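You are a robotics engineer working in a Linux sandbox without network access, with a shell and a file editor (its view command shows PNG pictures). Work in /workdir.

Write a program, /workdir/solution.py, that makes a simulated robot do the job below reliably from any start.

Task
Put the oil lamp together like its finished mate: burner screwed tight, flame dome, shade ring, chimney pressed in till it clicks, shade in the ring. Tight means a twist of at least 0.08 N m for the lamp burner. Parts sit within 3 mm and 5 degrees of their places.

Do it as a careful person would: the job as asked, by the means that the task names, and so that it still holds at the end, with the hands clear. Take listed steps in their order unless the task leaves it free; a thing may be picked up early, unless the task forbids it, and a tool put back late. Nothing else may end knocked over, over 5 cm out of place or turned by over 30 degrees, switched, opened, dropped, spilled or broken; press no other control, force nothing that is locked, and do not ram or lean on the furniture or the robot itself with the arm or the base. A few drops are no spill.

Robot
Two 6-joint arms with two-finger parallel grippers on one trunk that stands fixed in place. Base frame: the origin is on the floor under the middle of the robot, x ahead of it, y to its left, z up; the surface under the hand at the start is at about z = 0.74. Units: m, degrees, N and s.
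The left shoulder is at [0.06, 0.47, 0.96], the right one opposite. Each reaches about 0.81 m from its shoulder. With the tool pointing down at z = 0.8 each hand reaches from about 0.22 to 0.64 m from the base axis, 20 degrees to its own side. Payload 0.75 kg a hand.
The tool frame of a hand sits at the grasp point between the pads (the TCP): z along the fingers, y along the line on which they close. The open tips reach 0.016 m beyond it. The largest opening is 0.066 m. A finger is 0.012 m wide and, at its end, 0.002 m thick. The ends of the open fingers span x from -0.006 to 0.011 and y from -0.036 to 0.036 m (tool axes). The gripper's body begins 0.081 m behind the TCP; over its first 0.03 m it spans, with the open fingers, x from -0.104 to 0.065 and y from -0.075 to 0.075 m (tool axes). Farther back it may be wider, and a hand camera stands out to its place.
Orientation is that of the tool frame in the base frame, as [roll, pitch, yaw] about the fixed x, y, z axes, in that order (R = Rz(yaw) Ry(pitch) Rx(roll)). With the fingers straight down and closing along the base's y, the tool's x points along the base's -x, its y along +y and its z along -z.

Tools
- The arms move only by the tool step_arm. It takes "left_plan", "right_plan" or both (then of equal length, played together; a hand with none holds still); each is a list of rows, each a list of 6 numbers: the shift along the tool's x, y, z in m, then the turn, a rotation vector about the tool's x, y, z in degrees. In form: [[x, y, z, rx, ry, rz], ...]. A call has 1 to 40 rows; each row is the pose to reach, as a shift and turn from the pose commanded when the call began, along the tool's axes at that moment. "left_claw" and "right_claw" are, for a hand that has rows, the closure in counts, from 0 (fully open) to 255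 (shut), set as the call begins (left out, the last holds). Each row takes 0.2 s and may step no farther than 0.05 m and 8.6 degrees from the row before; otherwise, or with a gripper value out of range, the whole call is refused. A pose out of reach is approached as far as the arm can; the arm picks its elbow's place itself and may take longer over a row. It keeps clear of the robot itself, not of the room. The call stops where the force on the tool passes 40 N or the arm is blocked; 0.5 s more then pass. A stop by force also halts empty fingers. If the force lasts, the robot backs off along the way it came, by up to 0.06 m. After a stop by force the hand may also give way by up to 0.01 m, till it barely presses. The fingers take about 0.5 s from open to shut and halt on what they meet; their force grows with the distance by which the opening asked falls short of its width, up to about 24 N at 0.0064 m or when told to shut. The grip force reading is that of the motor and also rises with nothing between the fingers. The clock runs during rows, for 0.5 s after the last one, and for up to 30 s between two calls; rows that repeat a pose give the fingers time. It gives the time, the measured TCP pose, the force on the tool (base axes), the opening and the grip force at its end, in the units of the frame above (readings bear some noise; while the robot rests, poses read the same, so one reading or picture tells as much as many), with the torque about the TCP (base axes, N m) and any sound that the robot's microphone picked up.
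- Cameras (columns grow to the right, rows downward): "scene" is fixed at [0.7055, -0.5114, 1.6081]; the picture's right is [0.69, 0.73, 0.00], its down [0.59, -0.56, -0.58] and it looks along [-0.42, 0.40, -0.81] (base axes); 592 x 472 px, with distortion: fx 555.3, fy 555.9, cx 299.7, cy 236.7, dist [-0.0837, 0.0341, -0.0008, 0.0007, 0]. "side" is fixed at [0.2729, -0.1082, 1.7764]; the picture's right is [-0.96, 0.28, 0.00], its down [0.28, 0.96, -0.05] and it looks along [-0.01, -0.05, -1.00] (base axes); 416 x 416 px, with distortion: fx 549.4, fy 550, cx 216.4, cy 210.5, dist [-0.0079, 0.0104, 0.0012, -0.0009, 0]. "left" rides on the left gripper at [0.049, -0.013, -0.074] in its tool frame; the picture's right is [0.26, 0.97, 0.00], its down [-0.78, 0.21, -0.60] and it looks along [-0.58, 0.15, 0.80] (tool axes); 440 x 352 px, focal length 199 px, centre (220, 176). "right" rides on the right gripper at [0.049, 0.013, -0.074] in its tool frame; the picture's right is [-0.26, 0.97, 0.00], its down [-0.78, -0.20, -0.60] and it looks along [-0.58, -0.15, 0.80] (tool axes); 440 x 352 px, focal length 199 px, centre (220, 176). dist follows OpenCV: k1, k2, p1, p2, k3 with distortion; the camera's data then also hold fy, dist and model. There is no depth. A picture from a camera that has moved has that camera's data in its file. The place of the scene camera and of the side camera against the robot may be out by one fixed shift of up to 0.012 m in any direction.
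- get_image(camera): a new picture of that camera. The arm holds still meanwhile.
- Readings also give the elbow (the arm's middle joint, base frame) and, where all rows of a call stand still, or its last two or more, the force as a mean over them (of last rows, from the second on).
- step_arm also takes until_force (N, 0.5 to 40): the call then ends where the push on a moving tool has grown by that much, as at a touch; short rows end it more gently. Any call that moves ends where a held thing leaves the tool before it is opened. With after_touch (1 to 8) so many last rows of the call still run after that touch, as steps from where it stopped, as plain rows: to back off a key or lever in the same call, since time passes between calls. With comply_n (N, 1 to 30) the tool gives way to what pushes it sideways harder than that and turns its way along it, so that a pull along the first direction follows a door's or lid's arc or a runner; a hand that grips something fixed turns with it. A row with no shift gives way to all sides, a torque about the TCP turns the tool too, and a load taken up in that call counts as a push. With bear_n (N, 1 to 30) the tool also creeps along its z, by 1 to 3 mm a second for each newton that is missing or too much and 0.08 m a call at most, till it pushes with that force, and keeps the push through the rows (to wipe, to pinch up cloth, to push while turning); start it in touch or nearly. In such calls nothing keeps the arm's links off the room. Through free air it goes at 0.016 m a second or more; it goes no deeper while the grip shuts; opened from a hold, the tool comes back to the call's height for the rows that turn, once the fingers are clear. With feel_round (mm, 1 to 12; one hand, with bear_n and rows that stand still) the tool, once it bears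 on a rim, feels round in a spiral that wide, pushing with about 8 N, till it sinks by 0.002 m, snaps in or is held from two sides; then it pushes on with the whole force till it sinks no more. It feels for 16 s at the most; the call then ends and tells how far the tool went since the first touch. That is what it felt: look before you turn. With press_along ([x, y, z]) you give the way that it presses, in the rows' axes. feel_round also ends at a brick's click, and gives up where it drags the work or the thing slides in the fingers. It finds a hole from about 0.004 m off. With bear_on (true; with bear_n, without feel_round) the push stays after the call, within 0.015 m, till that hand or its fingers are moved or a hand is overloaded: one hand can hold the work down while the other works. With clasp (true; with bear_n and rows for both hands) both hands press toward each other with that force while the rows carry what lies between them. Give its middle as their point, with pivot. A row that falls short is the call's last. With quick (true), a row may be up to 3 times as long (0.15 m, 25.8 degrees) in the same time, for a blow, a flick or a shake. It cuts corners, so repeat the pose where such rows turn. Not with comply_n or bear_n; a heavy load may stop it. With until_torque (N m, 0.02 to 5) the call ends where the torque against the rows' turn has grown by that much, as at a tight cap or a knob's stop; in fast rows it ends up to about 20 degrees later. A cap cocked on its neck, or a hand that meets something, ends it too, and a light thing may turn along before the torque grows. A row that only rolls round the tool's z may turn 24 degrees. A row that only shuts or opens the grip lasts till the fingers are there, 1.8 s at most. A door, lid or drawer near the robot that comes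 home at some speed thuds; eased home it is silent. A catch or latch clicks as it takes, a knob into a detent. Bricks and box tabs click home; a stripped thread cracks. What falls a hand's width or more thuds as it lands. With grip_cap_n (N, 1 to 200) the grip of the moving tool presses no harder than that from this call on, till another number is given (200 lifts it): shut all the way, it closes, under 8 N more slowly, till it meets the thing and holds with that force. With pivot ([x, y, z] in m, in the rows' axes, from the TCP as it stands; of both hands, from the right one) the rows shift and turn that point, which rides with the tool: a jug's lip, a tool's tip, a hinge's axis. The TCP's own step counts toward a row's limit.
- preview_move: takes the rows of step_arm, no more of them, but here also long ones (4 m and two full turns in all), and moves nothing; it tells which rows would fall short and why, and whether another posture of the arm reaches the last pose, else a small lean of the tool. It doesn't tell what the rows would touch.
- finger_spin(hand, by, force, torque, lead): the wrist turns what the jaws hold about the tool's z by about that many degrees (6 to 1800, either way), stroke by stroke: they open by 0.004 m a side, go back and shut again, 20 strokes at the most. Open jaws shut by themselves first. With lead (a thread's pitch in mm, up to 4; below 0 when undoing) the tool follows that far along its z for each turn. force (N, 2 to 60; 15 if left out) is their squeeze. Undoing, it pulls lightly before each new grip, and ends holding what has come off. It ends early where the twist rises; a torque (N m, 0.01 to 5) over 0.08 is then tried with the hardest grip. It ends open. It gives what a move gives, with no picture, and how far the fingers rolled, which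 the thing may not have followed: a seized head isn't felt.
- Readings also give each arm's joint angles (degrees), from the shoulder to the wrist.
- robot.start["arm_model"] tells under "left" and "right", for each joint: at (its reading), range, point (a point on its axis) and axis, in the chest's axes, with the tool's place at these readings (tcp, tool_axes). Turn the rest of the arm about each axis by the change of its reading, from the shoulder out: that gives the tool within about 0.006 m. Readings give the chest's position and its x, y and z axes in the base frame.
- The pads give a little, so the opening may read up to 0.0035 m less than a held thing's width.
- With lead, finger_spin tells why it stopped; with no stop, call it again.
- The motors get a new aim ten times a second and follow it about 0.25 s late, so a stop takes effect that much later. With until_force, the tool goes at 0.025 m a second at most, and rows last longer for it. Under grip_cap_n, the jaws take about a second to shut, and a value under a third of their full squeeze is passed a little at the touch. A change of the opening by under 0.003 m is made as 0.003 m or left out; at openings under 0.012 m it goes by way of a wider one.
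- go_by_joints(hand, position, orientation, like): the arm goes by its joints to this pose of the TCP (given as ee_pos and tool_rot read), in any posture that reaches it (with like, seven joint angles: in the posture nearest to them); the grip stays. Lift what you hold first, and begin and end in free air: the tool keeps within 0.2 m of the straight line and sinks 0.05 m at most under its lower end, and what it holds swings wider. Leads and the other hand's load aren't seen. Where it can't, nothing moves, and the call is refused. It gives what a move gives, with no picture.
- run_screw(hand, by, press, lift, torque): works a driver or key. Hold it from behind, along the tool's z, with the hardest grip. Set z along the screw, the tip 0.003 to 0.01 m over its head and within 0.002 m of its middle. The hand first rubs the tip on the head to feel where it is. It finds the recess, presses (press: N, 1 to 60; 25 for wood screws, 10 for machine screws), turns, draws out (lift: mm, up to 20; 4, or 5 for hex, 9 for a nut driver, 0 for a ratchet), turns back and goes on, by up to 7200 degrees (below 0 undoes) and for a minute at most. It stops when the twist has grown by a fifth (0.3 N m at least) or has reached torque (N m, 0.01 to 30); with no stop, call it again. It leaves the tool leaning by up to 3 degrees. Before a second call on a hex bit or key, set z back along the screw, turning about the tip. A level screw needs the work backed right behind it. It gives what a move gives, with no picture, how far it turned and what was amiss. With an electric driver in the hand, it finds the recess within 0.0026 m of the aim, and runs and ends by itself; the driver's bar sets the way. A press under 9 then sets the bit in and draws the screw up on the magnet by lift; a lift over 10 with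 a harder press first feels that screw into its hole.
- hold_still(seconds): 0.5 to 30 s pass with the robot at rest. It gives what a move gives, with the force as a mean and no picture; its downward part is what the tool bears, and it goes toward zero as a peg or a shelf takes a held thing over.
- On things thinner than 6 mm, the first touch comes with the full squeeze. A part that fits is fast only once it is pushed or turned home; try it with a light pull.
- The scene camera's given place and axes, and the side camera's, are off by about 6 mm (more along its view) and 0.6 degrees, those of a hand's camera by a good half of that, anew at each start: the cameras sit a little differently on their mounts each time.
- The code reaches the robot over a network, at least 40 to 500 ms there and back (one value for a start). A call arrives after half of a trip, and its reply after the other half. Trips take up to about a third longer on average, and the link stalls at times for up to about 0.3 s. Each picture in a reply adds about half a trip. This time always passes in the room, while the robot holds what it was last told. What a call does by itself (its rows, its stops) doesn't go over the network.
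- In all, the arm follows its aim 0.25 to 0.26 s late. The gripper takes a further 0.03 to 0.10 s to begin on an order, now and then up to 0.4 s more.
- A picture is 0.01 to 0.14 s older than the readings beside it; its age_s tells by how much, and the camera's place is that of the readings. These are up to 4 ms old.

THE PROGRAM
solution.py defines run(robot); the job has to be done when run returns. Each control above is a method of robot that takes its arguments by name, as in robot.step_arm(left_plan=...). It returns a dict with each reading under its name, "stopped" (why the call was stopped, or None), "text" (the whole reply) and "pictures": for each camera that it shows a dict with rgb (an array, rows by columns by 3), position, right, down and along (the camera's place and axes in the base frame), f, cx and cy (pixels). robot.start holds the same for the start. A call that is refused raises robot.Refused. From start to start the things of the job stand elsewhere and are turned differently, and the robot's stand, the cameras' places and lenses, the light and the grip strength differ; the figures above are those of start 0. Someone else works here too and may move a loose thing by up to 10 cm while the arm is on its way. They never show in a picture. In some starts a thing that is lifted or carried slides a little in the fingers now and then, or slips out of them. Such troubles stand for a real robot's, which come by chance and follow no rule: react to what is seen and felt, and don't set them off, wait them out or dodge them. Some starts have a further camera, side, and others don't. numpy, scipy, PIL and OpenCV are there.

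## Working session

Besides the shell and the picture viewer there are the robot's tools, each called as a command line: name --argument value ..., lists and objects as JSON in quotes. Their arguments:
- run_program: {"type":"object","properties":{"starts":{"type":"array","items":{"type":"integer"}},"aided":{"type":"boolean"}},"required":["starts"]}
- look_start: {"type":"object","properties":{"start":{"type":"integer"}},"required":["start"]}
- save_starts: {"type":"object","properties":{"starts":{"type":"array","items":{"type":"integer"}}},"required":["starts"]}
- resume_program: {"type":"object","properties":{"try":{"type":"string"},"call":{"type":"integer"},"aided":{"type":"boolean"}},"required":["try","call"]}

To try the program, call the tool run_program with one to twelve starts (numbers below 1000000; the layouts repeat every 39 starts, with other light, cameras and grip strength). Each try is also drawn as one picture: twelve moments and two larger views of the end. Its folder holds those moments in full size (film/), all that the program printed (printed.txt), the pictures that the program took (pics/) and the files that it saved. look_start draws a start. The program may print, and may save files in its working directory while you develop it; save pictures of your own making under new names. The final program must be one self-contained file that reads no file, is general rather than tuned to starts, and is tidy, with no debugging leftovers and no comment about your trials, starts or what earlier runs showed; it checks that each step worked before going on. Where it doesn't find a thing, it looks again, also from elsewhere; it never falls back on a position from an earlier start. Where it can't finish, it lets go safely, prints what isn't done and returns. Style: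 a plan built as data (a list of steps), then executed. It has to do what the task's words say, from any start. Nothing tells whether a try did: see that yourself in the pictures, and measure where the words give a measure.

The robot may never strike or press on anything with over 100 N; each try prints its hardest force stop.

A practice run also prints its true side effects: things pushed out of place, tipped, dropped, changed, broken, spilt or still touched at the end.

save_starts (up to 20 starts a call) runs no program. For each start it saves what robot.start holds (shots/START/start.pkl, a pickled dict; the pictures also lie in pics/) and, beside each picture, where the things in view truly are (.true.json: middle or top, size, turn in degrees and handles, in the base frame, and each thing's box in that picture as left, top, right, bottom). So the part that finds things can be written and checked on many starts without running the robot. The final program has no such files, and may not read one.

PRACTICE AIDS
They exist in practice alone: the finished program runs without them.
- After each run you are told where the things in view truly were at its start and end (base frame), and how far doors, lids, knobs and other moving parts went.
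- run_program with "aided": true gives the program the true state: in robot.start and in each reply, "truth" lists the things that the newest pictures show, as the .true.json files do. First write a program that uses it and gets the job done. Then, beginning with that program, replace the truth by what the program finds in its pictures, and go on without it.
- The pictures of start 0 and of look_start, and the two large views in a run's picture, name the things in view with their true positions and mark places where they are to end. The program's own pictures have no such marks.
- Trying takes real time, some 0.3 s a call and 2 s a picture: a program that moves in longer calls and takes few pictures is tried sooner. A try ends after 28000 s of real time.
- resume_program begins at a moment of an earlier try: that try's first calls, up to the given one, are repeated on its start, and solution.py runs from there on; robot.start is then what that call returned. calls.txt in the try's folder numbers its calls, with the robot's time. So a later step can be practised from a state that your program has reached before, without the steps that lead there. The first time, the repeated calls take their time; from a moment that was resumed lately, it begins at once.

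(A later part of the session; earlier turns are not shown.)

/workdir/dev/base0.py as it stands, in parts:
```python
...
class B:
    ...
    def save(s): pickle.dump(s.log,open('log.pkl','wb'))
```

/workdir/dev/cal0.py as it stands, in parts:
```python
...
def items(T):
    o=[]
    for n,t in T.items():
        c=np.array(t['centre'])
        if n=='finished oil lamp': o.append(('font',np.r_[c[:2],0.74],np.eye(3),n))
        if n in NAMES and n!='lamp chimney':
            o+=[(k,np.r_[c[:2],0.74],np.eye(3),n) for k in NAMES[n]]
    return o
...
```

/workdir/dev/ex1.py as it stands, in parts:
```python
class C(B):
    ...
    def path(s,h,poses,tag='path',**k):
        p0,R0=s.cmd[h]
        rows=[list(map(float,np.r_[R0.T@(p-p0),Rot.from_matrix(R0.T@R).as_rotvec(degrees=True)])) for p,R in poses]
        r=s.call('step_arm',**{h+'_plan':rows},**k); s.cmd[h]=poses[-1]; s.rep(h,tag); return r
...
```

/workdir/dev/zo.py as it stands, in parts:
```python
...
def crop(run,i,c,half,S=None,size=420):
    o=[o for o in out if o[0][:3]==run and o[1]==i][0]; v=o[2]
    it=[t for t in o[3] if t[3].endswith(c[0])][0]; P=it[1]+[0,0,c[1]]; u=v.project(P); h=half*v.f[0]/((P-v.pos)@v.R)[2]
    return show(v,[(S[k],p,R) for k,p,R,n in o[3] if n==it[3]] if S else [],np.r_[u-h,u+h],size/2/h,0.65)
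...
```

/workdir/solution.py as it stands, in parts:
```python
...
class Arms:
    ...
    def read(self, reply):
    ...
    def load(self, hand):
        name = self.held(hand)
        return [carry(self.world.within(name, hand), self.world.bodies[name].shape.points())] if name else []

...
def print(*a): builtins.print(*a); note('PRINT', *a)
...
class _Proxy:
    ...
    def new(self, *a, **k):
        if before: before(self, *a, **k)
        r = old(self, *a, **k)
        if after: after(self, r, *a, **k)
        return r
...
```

```bash
cd /workdir; python3 dev/mk.py final; rm -rf src_ctx11; cp -r src src_ctx11; cp solution.py out/solution_v12.py; diff out/solution_v11.py solution.py; awk 'length>120' solution.py; python3 - <<'E'
import ast,re
s=open('solution.py').read(); t=ast.parse(s)
names=[n.name for n in ast.walk(t) if isinstance(n,(ast.FunctionDef,ast.ClassDef))]+[x.id for n in t.body if isinstance(n,ast.Assign) for tg in n.targets for x in ast.walk(tg) if isinstance(x,ast.Name)]
print('used once:',[n for n in set(names) if len(re.findall(r'\b'+n+r'\b',s))<2])
E
```

```text
1215a1216,1222
>     def draw_in(self, hand):
>         """Parks an arm before anything is known; one that points outwards folds up before it swings in."""
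>         swing = self.world.joints[hand][0]
>         if swing < -10:
>             self.jump(hand, PARKED + [swing, 0, 0, 0, 0, swing])
>         self.jump(hand, PARKED)
> 
1873c1880
<                 self.arms.jump(hand, PARKED)
---
>                 self.arms.draw_in(hand)
used once: []
```

run_program --starts '[148,149,150,151,152,153,154,155,156,157,158,159]'

```text
start 148: the program ran to its end; ended at 492 s after 282 calls; force stops 0; side effects: none; picture: runs/062_start148/film.png
truly, at the start (base frame, m): china lamp font middle [0.533, -0.071, 0.788], turned 28.0 degrees; flame dome middle [0.472, -0.218, 0.753], turned 84.0 degrees; shade ring middle [0.447, 0.134, 0.744], turned -43.0 degrees; lamp shade middle [0.673, -0.326, 0.774], turned 84.0 degrees; lamp burner middle [0.399, -0.163, 0.76], turned -70.0 degrees; lamp chimney middle [0.385, -0.006, 0.76], turned 177.0 degrees; new idler wheel middle [0.358, 0.3, 0.745], turned -90.0 degrees; cracked idler wheel middle [0.448, 0.295, 0.745], turned -90.0 degrees; green scrap tray middle [0.563, 0.275, 0.751], turned -90.0 degrees
truly, at the end (base frame, m): china lamp font middle [0.489, -0.362, 0.788], turned -6.0 degrees; flame dome middle [0.489, -0.363, 0.868], turned -66.0 degrees; shade ring middle [0.489, -0.361, 0.853], turned -108.0 degrees; lamp shade middle [0.488, -0.36, 0.885], turned 84.0 degrees; lamp chimney middle [0.489, -0.362, 0.908], turned -88.0 degrees; new idler wheel middle [0.358, 0.3, 0.745], turned -90.0 degrees; portable record player middle [0.478, 0.49, 0.796], turned -90.0 degrees; cracked idler wheel middle [0.448, 0.295, 0.745], turned -90.0 degrees; turntable platter middle [0.418, 0.718, 0.76], turned -90.0 degrees
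The lamp is put together.

start 149: the program ran to its end; ended at 628 s after 286 calls; force stops 0; side effects: none; picture: runs/062_start149/film.png
truly, at the start (base frame, m): china lamp font middle [0.594, 0.043, 0.788], turned -121.0 degrees; flame dome middle [0.513, -0.083, 0.753], turned 37.0 degrees; shade ring middle [0.434, 0.07, 0.744], turned 168.0 degrees; lamp shade middle [0.482, -0.219, 0.774], turned -127.0 degrees; lamp burner middle [0.515, 0.217, 0.76], turned -18.0 degrees; lamp chimney middle [0.652, -0.254, 0.76], turned -57.0 degrees; new idler wheel middle [0.408, 0.4, 0.745], turned -90.0 degrees; cracked idler wheel middle [0.498, 0.395, 0.745], turned -90.0 degrees; green scrap tray middle [0.613, 0.375, 0.751], turned -90.0 degrees
truly, at the end (base frame, m): china lamp font middle [0.358, -0.021, 0.788], turned -175.0 degrees; flame dome middle [0.358, -0.021, 0.868], turned 73.0 degrees; shade ring middle [0.358, -0.021, 0.853], turned 178.0 degrees; lamp shade middle [0.359, -0.021, 0.885], turned -104.0 degrees; lamp burner middle [0.357, -0.016, 0.849], turned 96.0 degrees; lamp chimney middle [0.358, -0.021, 0.908], turned 136.0 degrees; new idler wheel middle [0.408, 0.4, 0.745], turned -90.0 degrees; cracked idler wheel middle [0.498, 0.395, 0.745], turned -90.0 degrees; portable record player middle [0.528, 0.59, 0.796], turned -90.0 degrees
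The lamp is put together.

start 150: the program ran to its end; ended at 464 s after 266 calls; force stops 0; side effects: none; picture: runs/062_start150/film.png
truly, at the start (base frame, m): china lamp font middle [0.536, -0.161, 0.788], turned -13.0 degrees; flame dome middle [0.432, 0.03, 0.753], turned -173.0 degrees; shade ring middle [0.528, 0.077, 0.744], turned 93.0 degrees; lamp shade middle [0.61, -0.312, 0.774], turned 149.0 degrees; lamp burner middle [0.42, -0.071, 0.76], turned 20.0 degrees; lamp chimney middle [0.649, -0.024, 0.76], turned -36.0 degrees; new idler wheel middle [0.408, 0.25, 0.745], turned -90.0 degrees; cracked idler wheel middle [0.498, 0.245, 0.745], turned -90.0 degrees; green scrap tray middle [0.613, 0.225, 0.751], turned -90.0 degrees; portable record player middle [0.528, 0.44, 0.796], turned -90.0 degrees
truly, at the end (base frame, m): china lamp font middle [0.45, -0.227, 0.788], turned -26.0 degrees; flame dome middle [0.45, -0.227, 0.868], turned 111.0 degrees; shade ring middle [0.45, -0.227, 0.853], turned 26.0 degrees; lamp shade middle [0.45, -0.226, 0.885], turned 163.0 degrees; lamp burner middle [0.455, -0.225, 0.849], turned 31.0 degrees; lamp chimney middle [0.45, -0.227, 0.908], turned 174.0 degrees; portable record player middle [0.528, 0.44, 0.796], turned -90.0 degrees; new idler wheel middle [0.408, 0.25, 0.745], turned -90.0 degrees; turntable platter middle [0.468, 0.668, 0.76], turned -90.0 degrees
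The lamp is put together.

start 151: the program ran to its end; ended at 516 s after 265 calls; force stops 0; side effects: none; picture: runs/062_start151/film.png
truly, at the start (base frame, m): china lamp font middle [0.421, -0.146, 0.788], turned 61.0 degrees; flame dome middle [0.318, -0.119, 0.753], turned 109.0 degrees; shade ring middle [0.511, 0.058, 0.744], turned -33.0 degrees; lamp shade middle [0.528, -0.355, 0.774], turned 48.0 degrees; lamp burner middle [0.583, -0.224, 0.76], turned -120.0 degrees; lamp chimney middle [0.31, -0.314, 0.76], turned -132.0 degrees; new idler wheel middle [0.308, 0.3, 0.745], turned -90.0 degrees; cracked idler wheel middle [0.398, 0.295, 0.745], turned -90.0 degrees; green scrap tray middle [0.513, 0.275, 0.751], turned -90.0 degrees; finished oil lamp middle [0.698, -0.07, 0.851], turned -120.0 degrees
truly, at the end (base frame, m): china lamp font middle [0.417, -0.15, 0.788], turned 60.0 degrees; flame dome middle [0.417, -0.149, 0.868], turned 120.0 degrees; shade ring middle [0.417, -0.15, 0.853], turned -78.0 degrees; lamp shade middle [0.417, -0.149, 0.885], turned 73.0 degrees; lamp burner middle [0.421, -0.147, 0.849], turned 33.0 degrees; lamp chimney middle [0.417, -0.15, 0.908], turned -73.0 degrees; portable record player middle [0.428, 0.49, 0.796], turned -90.0 degrees; new idler wheel middle [0.308, 0.3, 0.745], turned -90.0 degrees; cracked idler wheel middle [0.398, 0.295, 0.745], turned -90.0 degrees; turntable platter middle [0.368, 0.718, 0.76], turned -90.0 degrees; green scrap tray middle [0.513, 0.275, 0.751], turned -90.0 degrees
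The lamp is put together.

start 152: the program ran to its end; ended at 404 s after 229 calls; force stops 0; side effects: none; picture: runs/062_start152/film.png
truly, at the start (base frame, m): china lamp font middle [0.319, 0.051, 0.788], turned -46.0 degrees; flame dome middle [0.262, -0.236, 0.753], turned 80.0 degrees; shade ring middle [0.472, -0.085, 0.744], turned 61.0 degrees; lamp shade middle [0.374, -0.446, 0.774], turned 55.0 degrees; lamp burner middle [0.385, -0.309, 0.76], turned -29.0 degrees; lamp chimney middle [0.5, -0.239, 0.76], turned 24.0 degrees; cracked idler wheel middle [0.348, 0.195, 0.745], turned -90.0 degrees; green scrap tray middle [0.463, 0.175, 0.751], turned -90.0 degrees; new idler wheel middle [0.258, 0.2, 0.745], turned -90.0 degrees; finished oil lamp middle [0.648, -0.17, 0.851], turned -120.0 degrees; tent card middle [0.628, -0.05, 0.765], turned -90.0 degrees; portable record player middle [0.378, 0.39, 0.796], turned -90.0 degrees
truly, at the end (base frame, m): china lamp font middle [0.324, 0.045, 0.788], turned -49.0 degrees; shade ring middle [0.323, 0.045, 0.853], turned 55.0 degrees; lamp shade middle [0.324, 0.045, 0.885], turned 163.0 degrees; lamp chimney middle [0.324, 0.045, 0.908], turned -46.0 degrees; portable record player middle [0.378, 0.39, 0.796], turned -90.0 degrees; turntable platter middle [0.318, 0.618, 0.76], turned -90.0 degrees; new idler wheel middle [0.258, 0.2, 0.745], turned -90.0 degrees; cracked idler wheel middle [0.348, 0.195, 0.745], turned -90.0 degrees
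The lamp is put together.

start 153: the program ran to its end; ended at 504 s after 289 calls; force stops 0; side effects: none; picture: runs/062_start153/film.png
truly, at the start (base frame, m): china lamp font middle [0.331, -0.183, 0.788], turned -47.0 degrees; flame dome middle [0.462, -0.212, 0.753], turned 106.0 degrees; shade ring middle [0.545, 0.107, 0.744], turned -25.0 degrees; lamp shade middle [0.378, -0.352, 0.774], turned 108.0 degrees; lamp burner middle [0.267, -0.037, 0.76], turned 118.0 degrees; lamp chimney middle [0.515, -0.07, 0.76], turned -100.0 degrees; new idler wheel middle [0.308, 0.3, 0.745], turned -90.0 degrees; cracked idler wheel middle [0.398, 0.295, 0.745], turned -90.0 degrees; green scrap tray middle [0.513, 0.275, 0.751], turned -90.0 degrees; finished oil lamp middle [0.698, -0.07, 0.851], turned -120.0 degrees; tent card middle [0.678, 0.05, 0.765], turned -90.0 degrees
truly, at the end (base frame, m): china lamp font middle [0.329, -0.193, 0.788], turned -69.0 degrees; flame dome middle [0.33, -0.193, 0.868], turned -32.0 degrees; shade ring middle [0.33, -0.193, 0.853], turned -85.0 degrees; lamp shade middle [0.33, -0.192, 0.885], turned -179.0 degrees; lamp burner middle [0.328, -0.188, 0.849], turned 113.0 degrees; lamp chimney middle [0.329, -0.193, 0.908], turned -57.0 degrees; portable record player middle [0.428, 0.49, 0.796], turned -90.0 degrees; new idler wheel middle [0.308, 0.3, 0.745], turned -90.0 degrees; cracked idler wheel middle [0.398, 0.295, 0.745], turned -90.0 degrees
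Trouble when I came to set the flame dome on the burner: the dome has been moved.
Trouble when I came to set the shade ring on the burner: the ring is not between the fingers.
The lamp is put together.

start 154: the program ran to its end; ended at 469 s after 237 calls; force stops 0; side effects: none; picture: runs/062_start154/film.png
truly, at the start (base frame, m): china lamp font middle [0.467, -0.155, 0.788], turned -78.0 degrees; flame dome middle [0.242, -0.227, 0.753], turned 120.0 degrees; shade ring middle [0.401, 0.035, 0.744], turned 147.0 degrees; lamp shade middle [0.446, -0.33, 0.774], turned 141.0 degrees; lamp burner middle [0.313, -0.189, 0.76], turned 54.0 degrees; lamp chimney middle [0.608, -0.364, 0.76], turned -134.0 degrees; new idler wheel middle [0.308, 0.25, 0.745], turned -90.0 degrees; cracked idler wheel middle [0.398, 0.245, 0.745], turned -90.0 degrees; green scrap tray middle [0.513, 0.225, 0.751], turned -90.0 degrees; finished oil lamp middle [0.698, -0.12, 0.851], turned -120.0 degrees
truly, at the end (base frame, m): china lamp font middle [0.457, -0.156, 0.788], turned -90.0 degrees; flame dome middle [0.457, -0.156, 0.868], turned -18.0 degrees; shade ring middle [0.456, -0.156, 0.853], turned 147.0 degrees; lamp shade middle [0.458, -0.156, 0.885], turned -162.0 degrees; lamp burner middle [0.458, -0.151, 0.849], turned 84.0 degrees; lamp chimney middle [0.457, -0.156, 0.908], turned -170.0 degrees; portable record player middle [0.428, 0.44, 0.796], turned -90.0 degrees; new idler wheel middle [0.308, 0.25, 0.745], turned -90.0 degrees; cracked idler wheel middle [0.398, 0.245, 0.745], turned -90.0 degrees
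Trouble when I came to press the chimney in till it clicks: the chimney is not where it was.
The lamp is put together.

start 155: the program ran to its end; ended at 458 s after 270 calls; force stops 0; side effects: none; picture: runs/062_start155/film.png
truly, at the start (base frame, m): china lamp font middle [0.446, -0.187, 0.788], turned -150.0 degrees; flame dome middle [0.448, -0.082, 0.753], turned -99.0 degrees; shade ring middle [0.397, 0.09, 0.744], turned 150.0 degrees; lamp shade middle [0.283, -0.376, 0.774], turned 71.0 degrees; lamp burner middle [0.365, -0.044, 0.76], turned -9.0 degrees; lamp chimney middle [0.304, -0.21, 0.76], turned 155.0 degrees; new idler wheel middle [0.308, 0.25, 0.745], turned -90.0 degrees; cracked idler wheel middle [0.398, 0.245, 0.745], turned -90.0 degrees; green scrap tray middle [0.513, 0.225, 0.751], turned -90.0 degrees; tent card middle [0.678, 0.0, 0.765], turned -90.0 degrees; portable record player middle [0.428, 0.44, 0.796], turned -90.0 degrees; finished oil lamp middle [0.698, -0.12, 0.851], turned -120.0 degrees
truly, at the end (base frame, m): china lamp font middle [0.444, -0.186, 0.788], turned -157.0 degrees; flame dome middle [0.444, -0.186, 0.868], turned -42.0 degrees; shade ring middle [0.445, -0.186, 0.853], turned 132.0 degrees; lamp shade middle [0.446, -0.187, 0.885], turned 38.0 degrees; lamp burner middle [0.448, -0.184, 0.849], turned 32.0 degrees; lamp chimney middle [0.444, -0.186, 0.908], turned 29.0 degrees; portable record player middle [0.428, 0.44, 0.796], turned -90.0 degrees; new idler wheel middle [0.308, 0.25, 0.745], turned -90.0 degrees; cracked idler wheel middle [0.398, 0.245, 0.745], turned -90.0 degrees
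The lamp is put together.

start 156: the program ran to its end; ended at 388 s after 211 calls; force stops 0; side effects: none; picture: runs/062_start156/film.png
truly, at the start (base frame, m): china lamp font middle [0.447, -0.204, 0.788], turned -74.0 degrees; flame dome middle [0.402, -0.116, 0.753], turned 82.0 degrees; shade ring middle [0.505, -0.012, 0.744], turned -53.0 degrees; lamp shade middle [0.465, -0.384, 0.774], turned -4.0 degrees; lamp burner middle [0.283, -0.115, 0.76], turned -24.0 degrees; lamp chimney middle [0.278, -0.407, 0.76], turned 40.0 degrees; cracked idler wheel middle [0.398, 0.245, 0.745], turned -90.0 degrees; new idler wheel middle [0.308, 0.25, 0.745], turned -90.0 degrees; green scrap tray middle [0.513, 0.225, 0.751], turned -90.0 degrees; tent card middle [0.678, 0.0, 0.765], turned -90.0 degrees; finished oil lamp middle [0.698, -0.12, 0.851], turned -120.0 degrees; portable record player middle [0.428, 0.44, 0.796], turned -90.0 degrees
truly, at the end (base frame, m): china lamp font middle [0.445, -0.205, 0.788], turned -72.0 degrees; flame dome middle [0.445, -0.206, 0.868], turned 125.0 degrees; shade ring middle [0.445, -0.205, 0.853], turned -93.0 degrees; lamp shade middle [0.446, -0.206, 0.885], turned 42.0 degrees; lamp chimney middle [0.445, -0.205, 0.908], turned -134.0 degrees; portable record player middle [0.428, 0.44, 0.796], turned -90.0 degrees; turntable platter middle [0.368, 0.668, 0.76], turned -90.0 degrees; new idler wheel middle [0.308, 0.25, 0.745], turned -90.0 degrees; cracked idler wheel middle [0.398, 0.245, 0.745], turned -90.0 degrees
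The lamp is put together.

start 157: the program ran to its end; ended at 507 s after 303 calls; force stops 0; side effects: none; picture: runs/062_start157/film.png
truly, at the start (base frame, m): china lamp font middle [0.461, -0.105, 0.788], turned -38.0 degrees; flame dome middle [0.521, -0.399, 0.753], turned 136.0 degrees; shade ring middle [0.542, 0.056, 0.744], turned 151.0 degrees; lamp shade middle [0.409, -0.284, 0.774], turned 75.0 degrees; lamp burner middle [0.323, -0.049, 0.76], turned 174.0 degrees; lamp chimney middle [0.609, -0.216, 0.76], turned 142.0 degrees; new idler wheel middle [0.358, 0.3, 0.745], turned -90.0 degrees; cracked idler wheel middle [0.448, 0.295, 0.745], turned -90.0 degrees; green scrap tray middle [0.563, 0.275, 0.751], turned -90.0 degrees; finished oil lamp middle [0.748, -0.07, 0.851], turned -120.0 degrees
truly, at the end (base frame, m): china lamp font middle [0.457, -0.101, 0.788], turned -45.0 degrees; flame dome middle [0.457, -0.101, 0.868], turned 135.0 degrees; shade ring middle [0.458, -0.101, 0.853], turned 104.0 degrees; lamp shade middle [0.457, -0.1, 0.885], turned 60.0 degrees; lamp burner middle [0.453, -0.104, 0.849], turned -150.0 degrees; lamp chimney middle [0.457, -0.101, 0.908], turned -46.0 degrees; new idler wheel middle [0.358, 0.3, 0.745], turned -90.0 degrees; portable record player middle [0.478, 0.49, 0.796], turned -90.0 degrees; cracked idler wheel middle [0.448, 0.295, 0.745], turned -90.0 degrees
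The lamp is put together.

start 158: the program ran to its end; ended at 501 s after 230 calls; force stops 0; side effects: none; picture: runs/062_start158/film.png
truly, at the start (base frame, m): china lamp font middle [0.298, -0.117, 0.788], turned 28.0 degrees; flame dome middle [0.206, -0.004, 0.753], turned 55.0 degrees; shade ring middle [0.379, 0.117, 0.744], turned 180.0 degrees; lamp shade middle [0.508, -0.273, 0.774], turned 86.0 degrees; lamp burner middle [0.492, -0.135, 0.76], turned -76.0 degrees; lamp chimney middle [0.506, 0.012, 0.76], turned -127.0 degrees; cracked idler wheel middle [0.348, 0.345, 0.745], turned -90.0 degrees; green scrap tray middle [0.463, 0.325, 0.751], turned -90.0 degrees; finished oil lamp middle [0.648, -0.02, 0.851], turned -120.0 degrees; new idler wheel middle [0.258, 0.35, 0.745], turned -90.0 degrees; tent card middle [0.628, 0.1, 0.765], turned -90.0 degrees
truly, at the end (base frame, m): china lamp font middle [0.302, -0.131, 0.788], turned 9.0 degrees; flame dome middle [0.302, -0.131, 0.868], turned -76.0 degrees; shade ring middle [0.303, -0.132, 0.853], turned -136.0 degrees; lamp shade middle [0.303, -0.13, 0.885], turned 111.0 degrees; lamp burner middle [0.306, -0.127, 0.849], turned 46.0 degrees; lamp chimney middle [0.302, -0.131, 0.908], turned -11.0 degrees; new idler wheel middle [0.258, 0.35, 0.745], turned -90.0 degrees; cracked idler wheel middle [0.348, 0.345, 0.745], turned -90.0 degrees; green scrap tray middle [0.463, 0.325, 0.751], turned -90.0 degrees
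The lamp is put together.

start 159: the program ran to its end; ended at 460 s after 260 calls; force stops 0; side effects: none; picture: runs/062_start159/film.png
truly, at the start (base frame, m): china lamp font middle [0.401, -0.389, 0.788], turned 178.0 degrees; flame dome middle [0.335, -0.121, 0.753], turned -24.0 degrees; shade ring middle [0.409, 0.076, 0.744], turned -38.0 degrees; lamp shade middle [0.275, -0.385, 0.774], turned -94.0 degrees; lamp burner middle [0.396, -0.275, 0.76], turned 65.0 degrees; lamp chimney middle [0.476, -0.127, 0.76], turned -30.0 degrees; new idler wheel middle [0.308, 0.25, 0.745], turned -90.0 degrees; cracked idler wheel middle [0.398, 0.245, 0.745], turned -90.0 degrees; green scrap tray middle [0.513, 0.225, 0.751], turned -90.0 degrees; finished oil lamp middle [0.698, -0.12, 0.851], turned -120.0 degrees
truly, at the end (base frame, m): china lamp font middle [0.398, -0.389, 0.788], turned 176.0 degrees; flame dome middle [0.398, -0.389, 0.868], turned -127.0 degrees; shade ring middle [0.398, -0.389, 0.853], turned -108.0 degrees; lamp shade middle [0.399, -0.389, 0.885], turned -150.0 degrees; lamp chimney middle [0.398, -0.389, 0.908], turned 153.0 degrees; portable record player middle [0.428, 0.44, 0.796], turned -90.0 degrees; new idler wheel middle [0.308, 0.25, 0.745], turned -90.0 degrees; cracked idler wheel middle [0.398, 0.245, 0.745], turned -90.0 degrees
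Trouble when I came to press the chimney in till it clicks: the chimney is not between the fingers.
Trouble when I came to set the shade in the ring: there is no clear way for the arm.
The lamp is put together.
```

```bash
cd /workdir; cmp solution.py out/solution_v12.py && cmp solution.py runs/062_start159/solution.py && echo "solution.py is the tried version"; python3 - <<'E'
from PIL import Image, ImageDraw
import glob,json,numpy as np,os
ends={148:(.489,-.362),149:(.358,-.021),150:(.45,-.227),151:(.417,-.15),152:(.324,.045),153:(.329,-.193),154:(.457,-.156),155:(.444,-.186),156:(.445,-.205),157:(.457,-.101),158:(.302,-.131),159:(.398,-.389)}
W=Image.new('RGB',(1320,1040))
for k,(s,xy) in enumerate(ends.items()):
    d=f'runs/062_start{s}'
    f=sorted(glob.glob(d+'/pics/*_scene.png'))[-1]; j=json.load(open(f[:-3]+'json'))
    v=np.array([*xy,.85])-j['position']; z=v@j['along']; u=j['cx']+j['f']*(v@j['right'])/z; w=j['cy']+j['f']*(v@j['down'])/z
    m=Image.open(f).convert('RGB').crop((int(u-60),int(w-70),int(u+60),int(w+72))).resize((220,260),Image.LANCZOS)
    ImageDraw.Draw(m).text((3,3),f'{s} end',fill='yellow'); W.paste(m,(k%6*220,k//6*260))
for r,s in enumerate((152,159)):
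    fs=sorted(f for f in glob.glob(f'runs/062_start{s}/pics/*.png') if f.endswith(('left.png','right.png')))
    for c,f in enumerate([fs[int(len(fs)*t)] for t in (.45,.6,.8,.88)]):
        m=Image.open(f).convert('RGB').resize((330,260)); ImageDraw.Draw(m).text((3,3),f'{s} '+os.path.basename(f),fill='yellow'); W.paste(m,(c*330,520+r*260))
W.save('out/ends.png')
E
```

```text
solution.py is the tried version
```

View /workdir/out/ends.png

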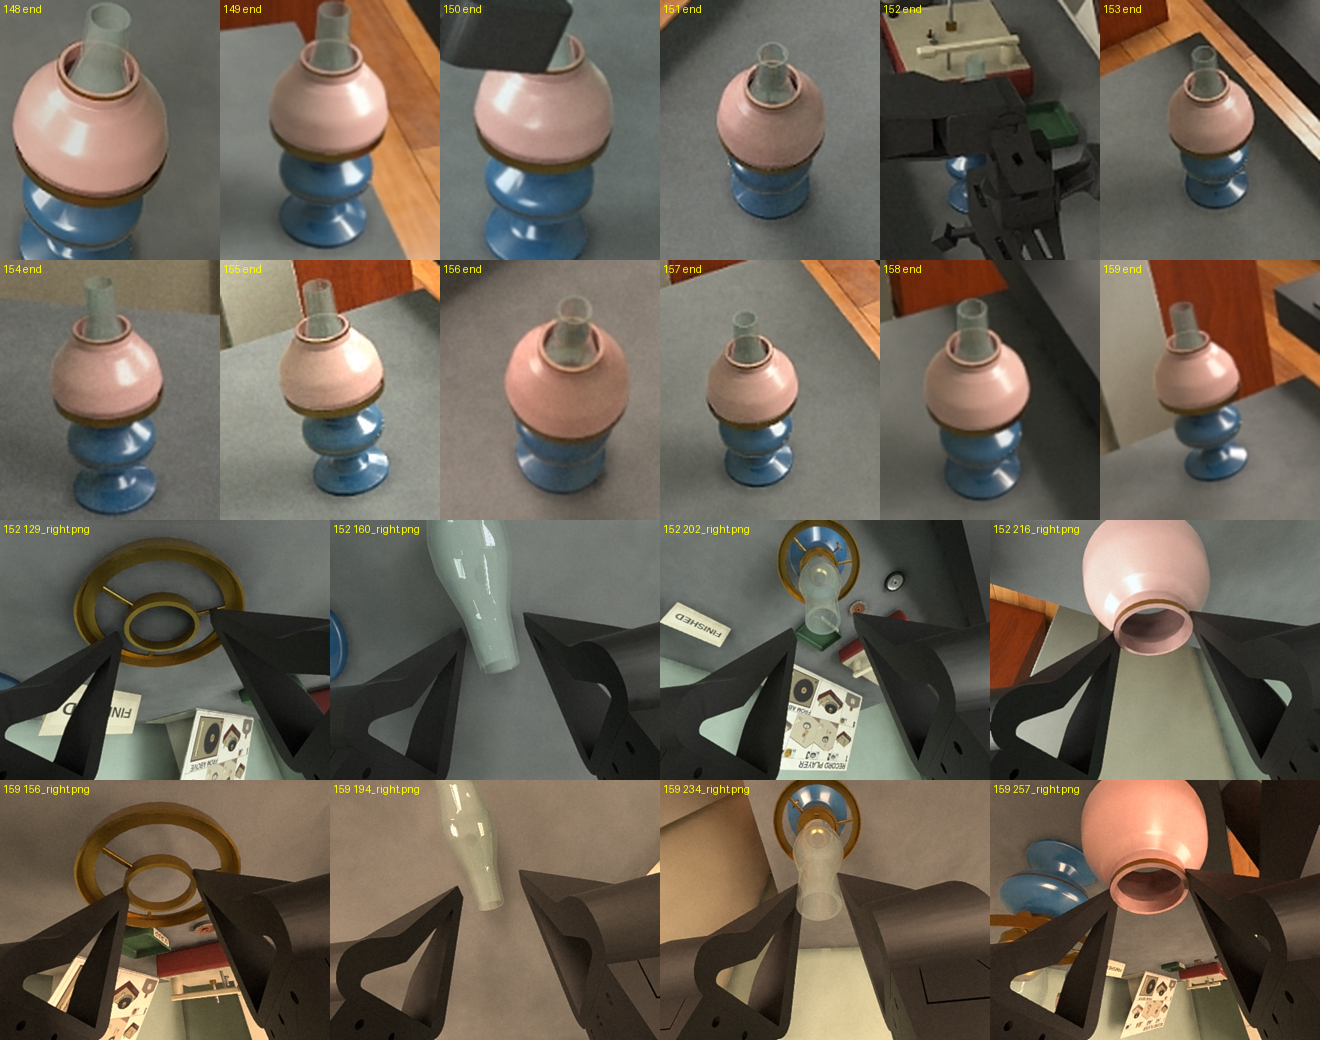

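View /workdir/runs/062_start159/film.png

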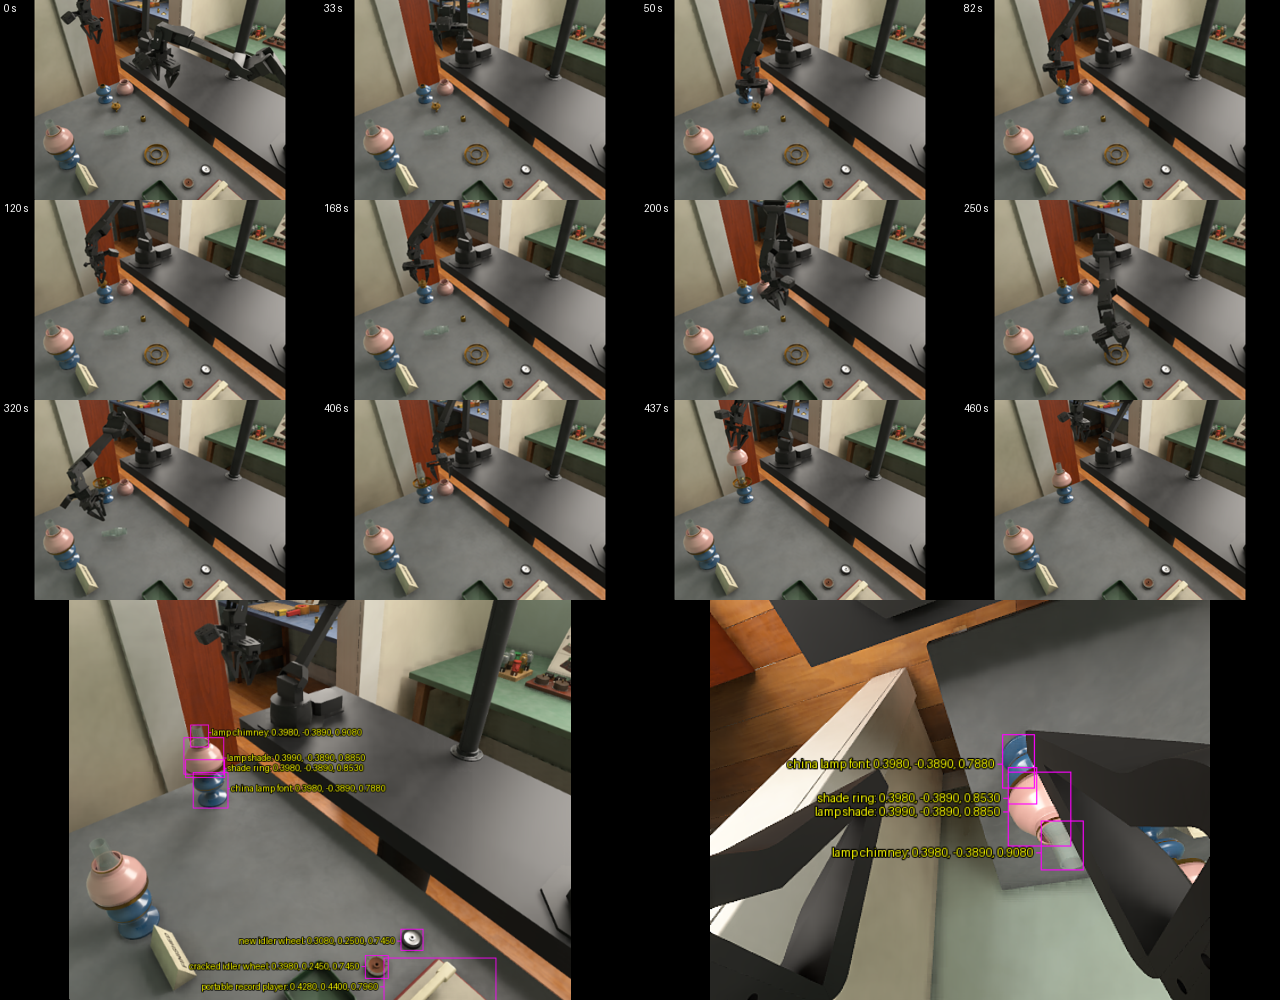

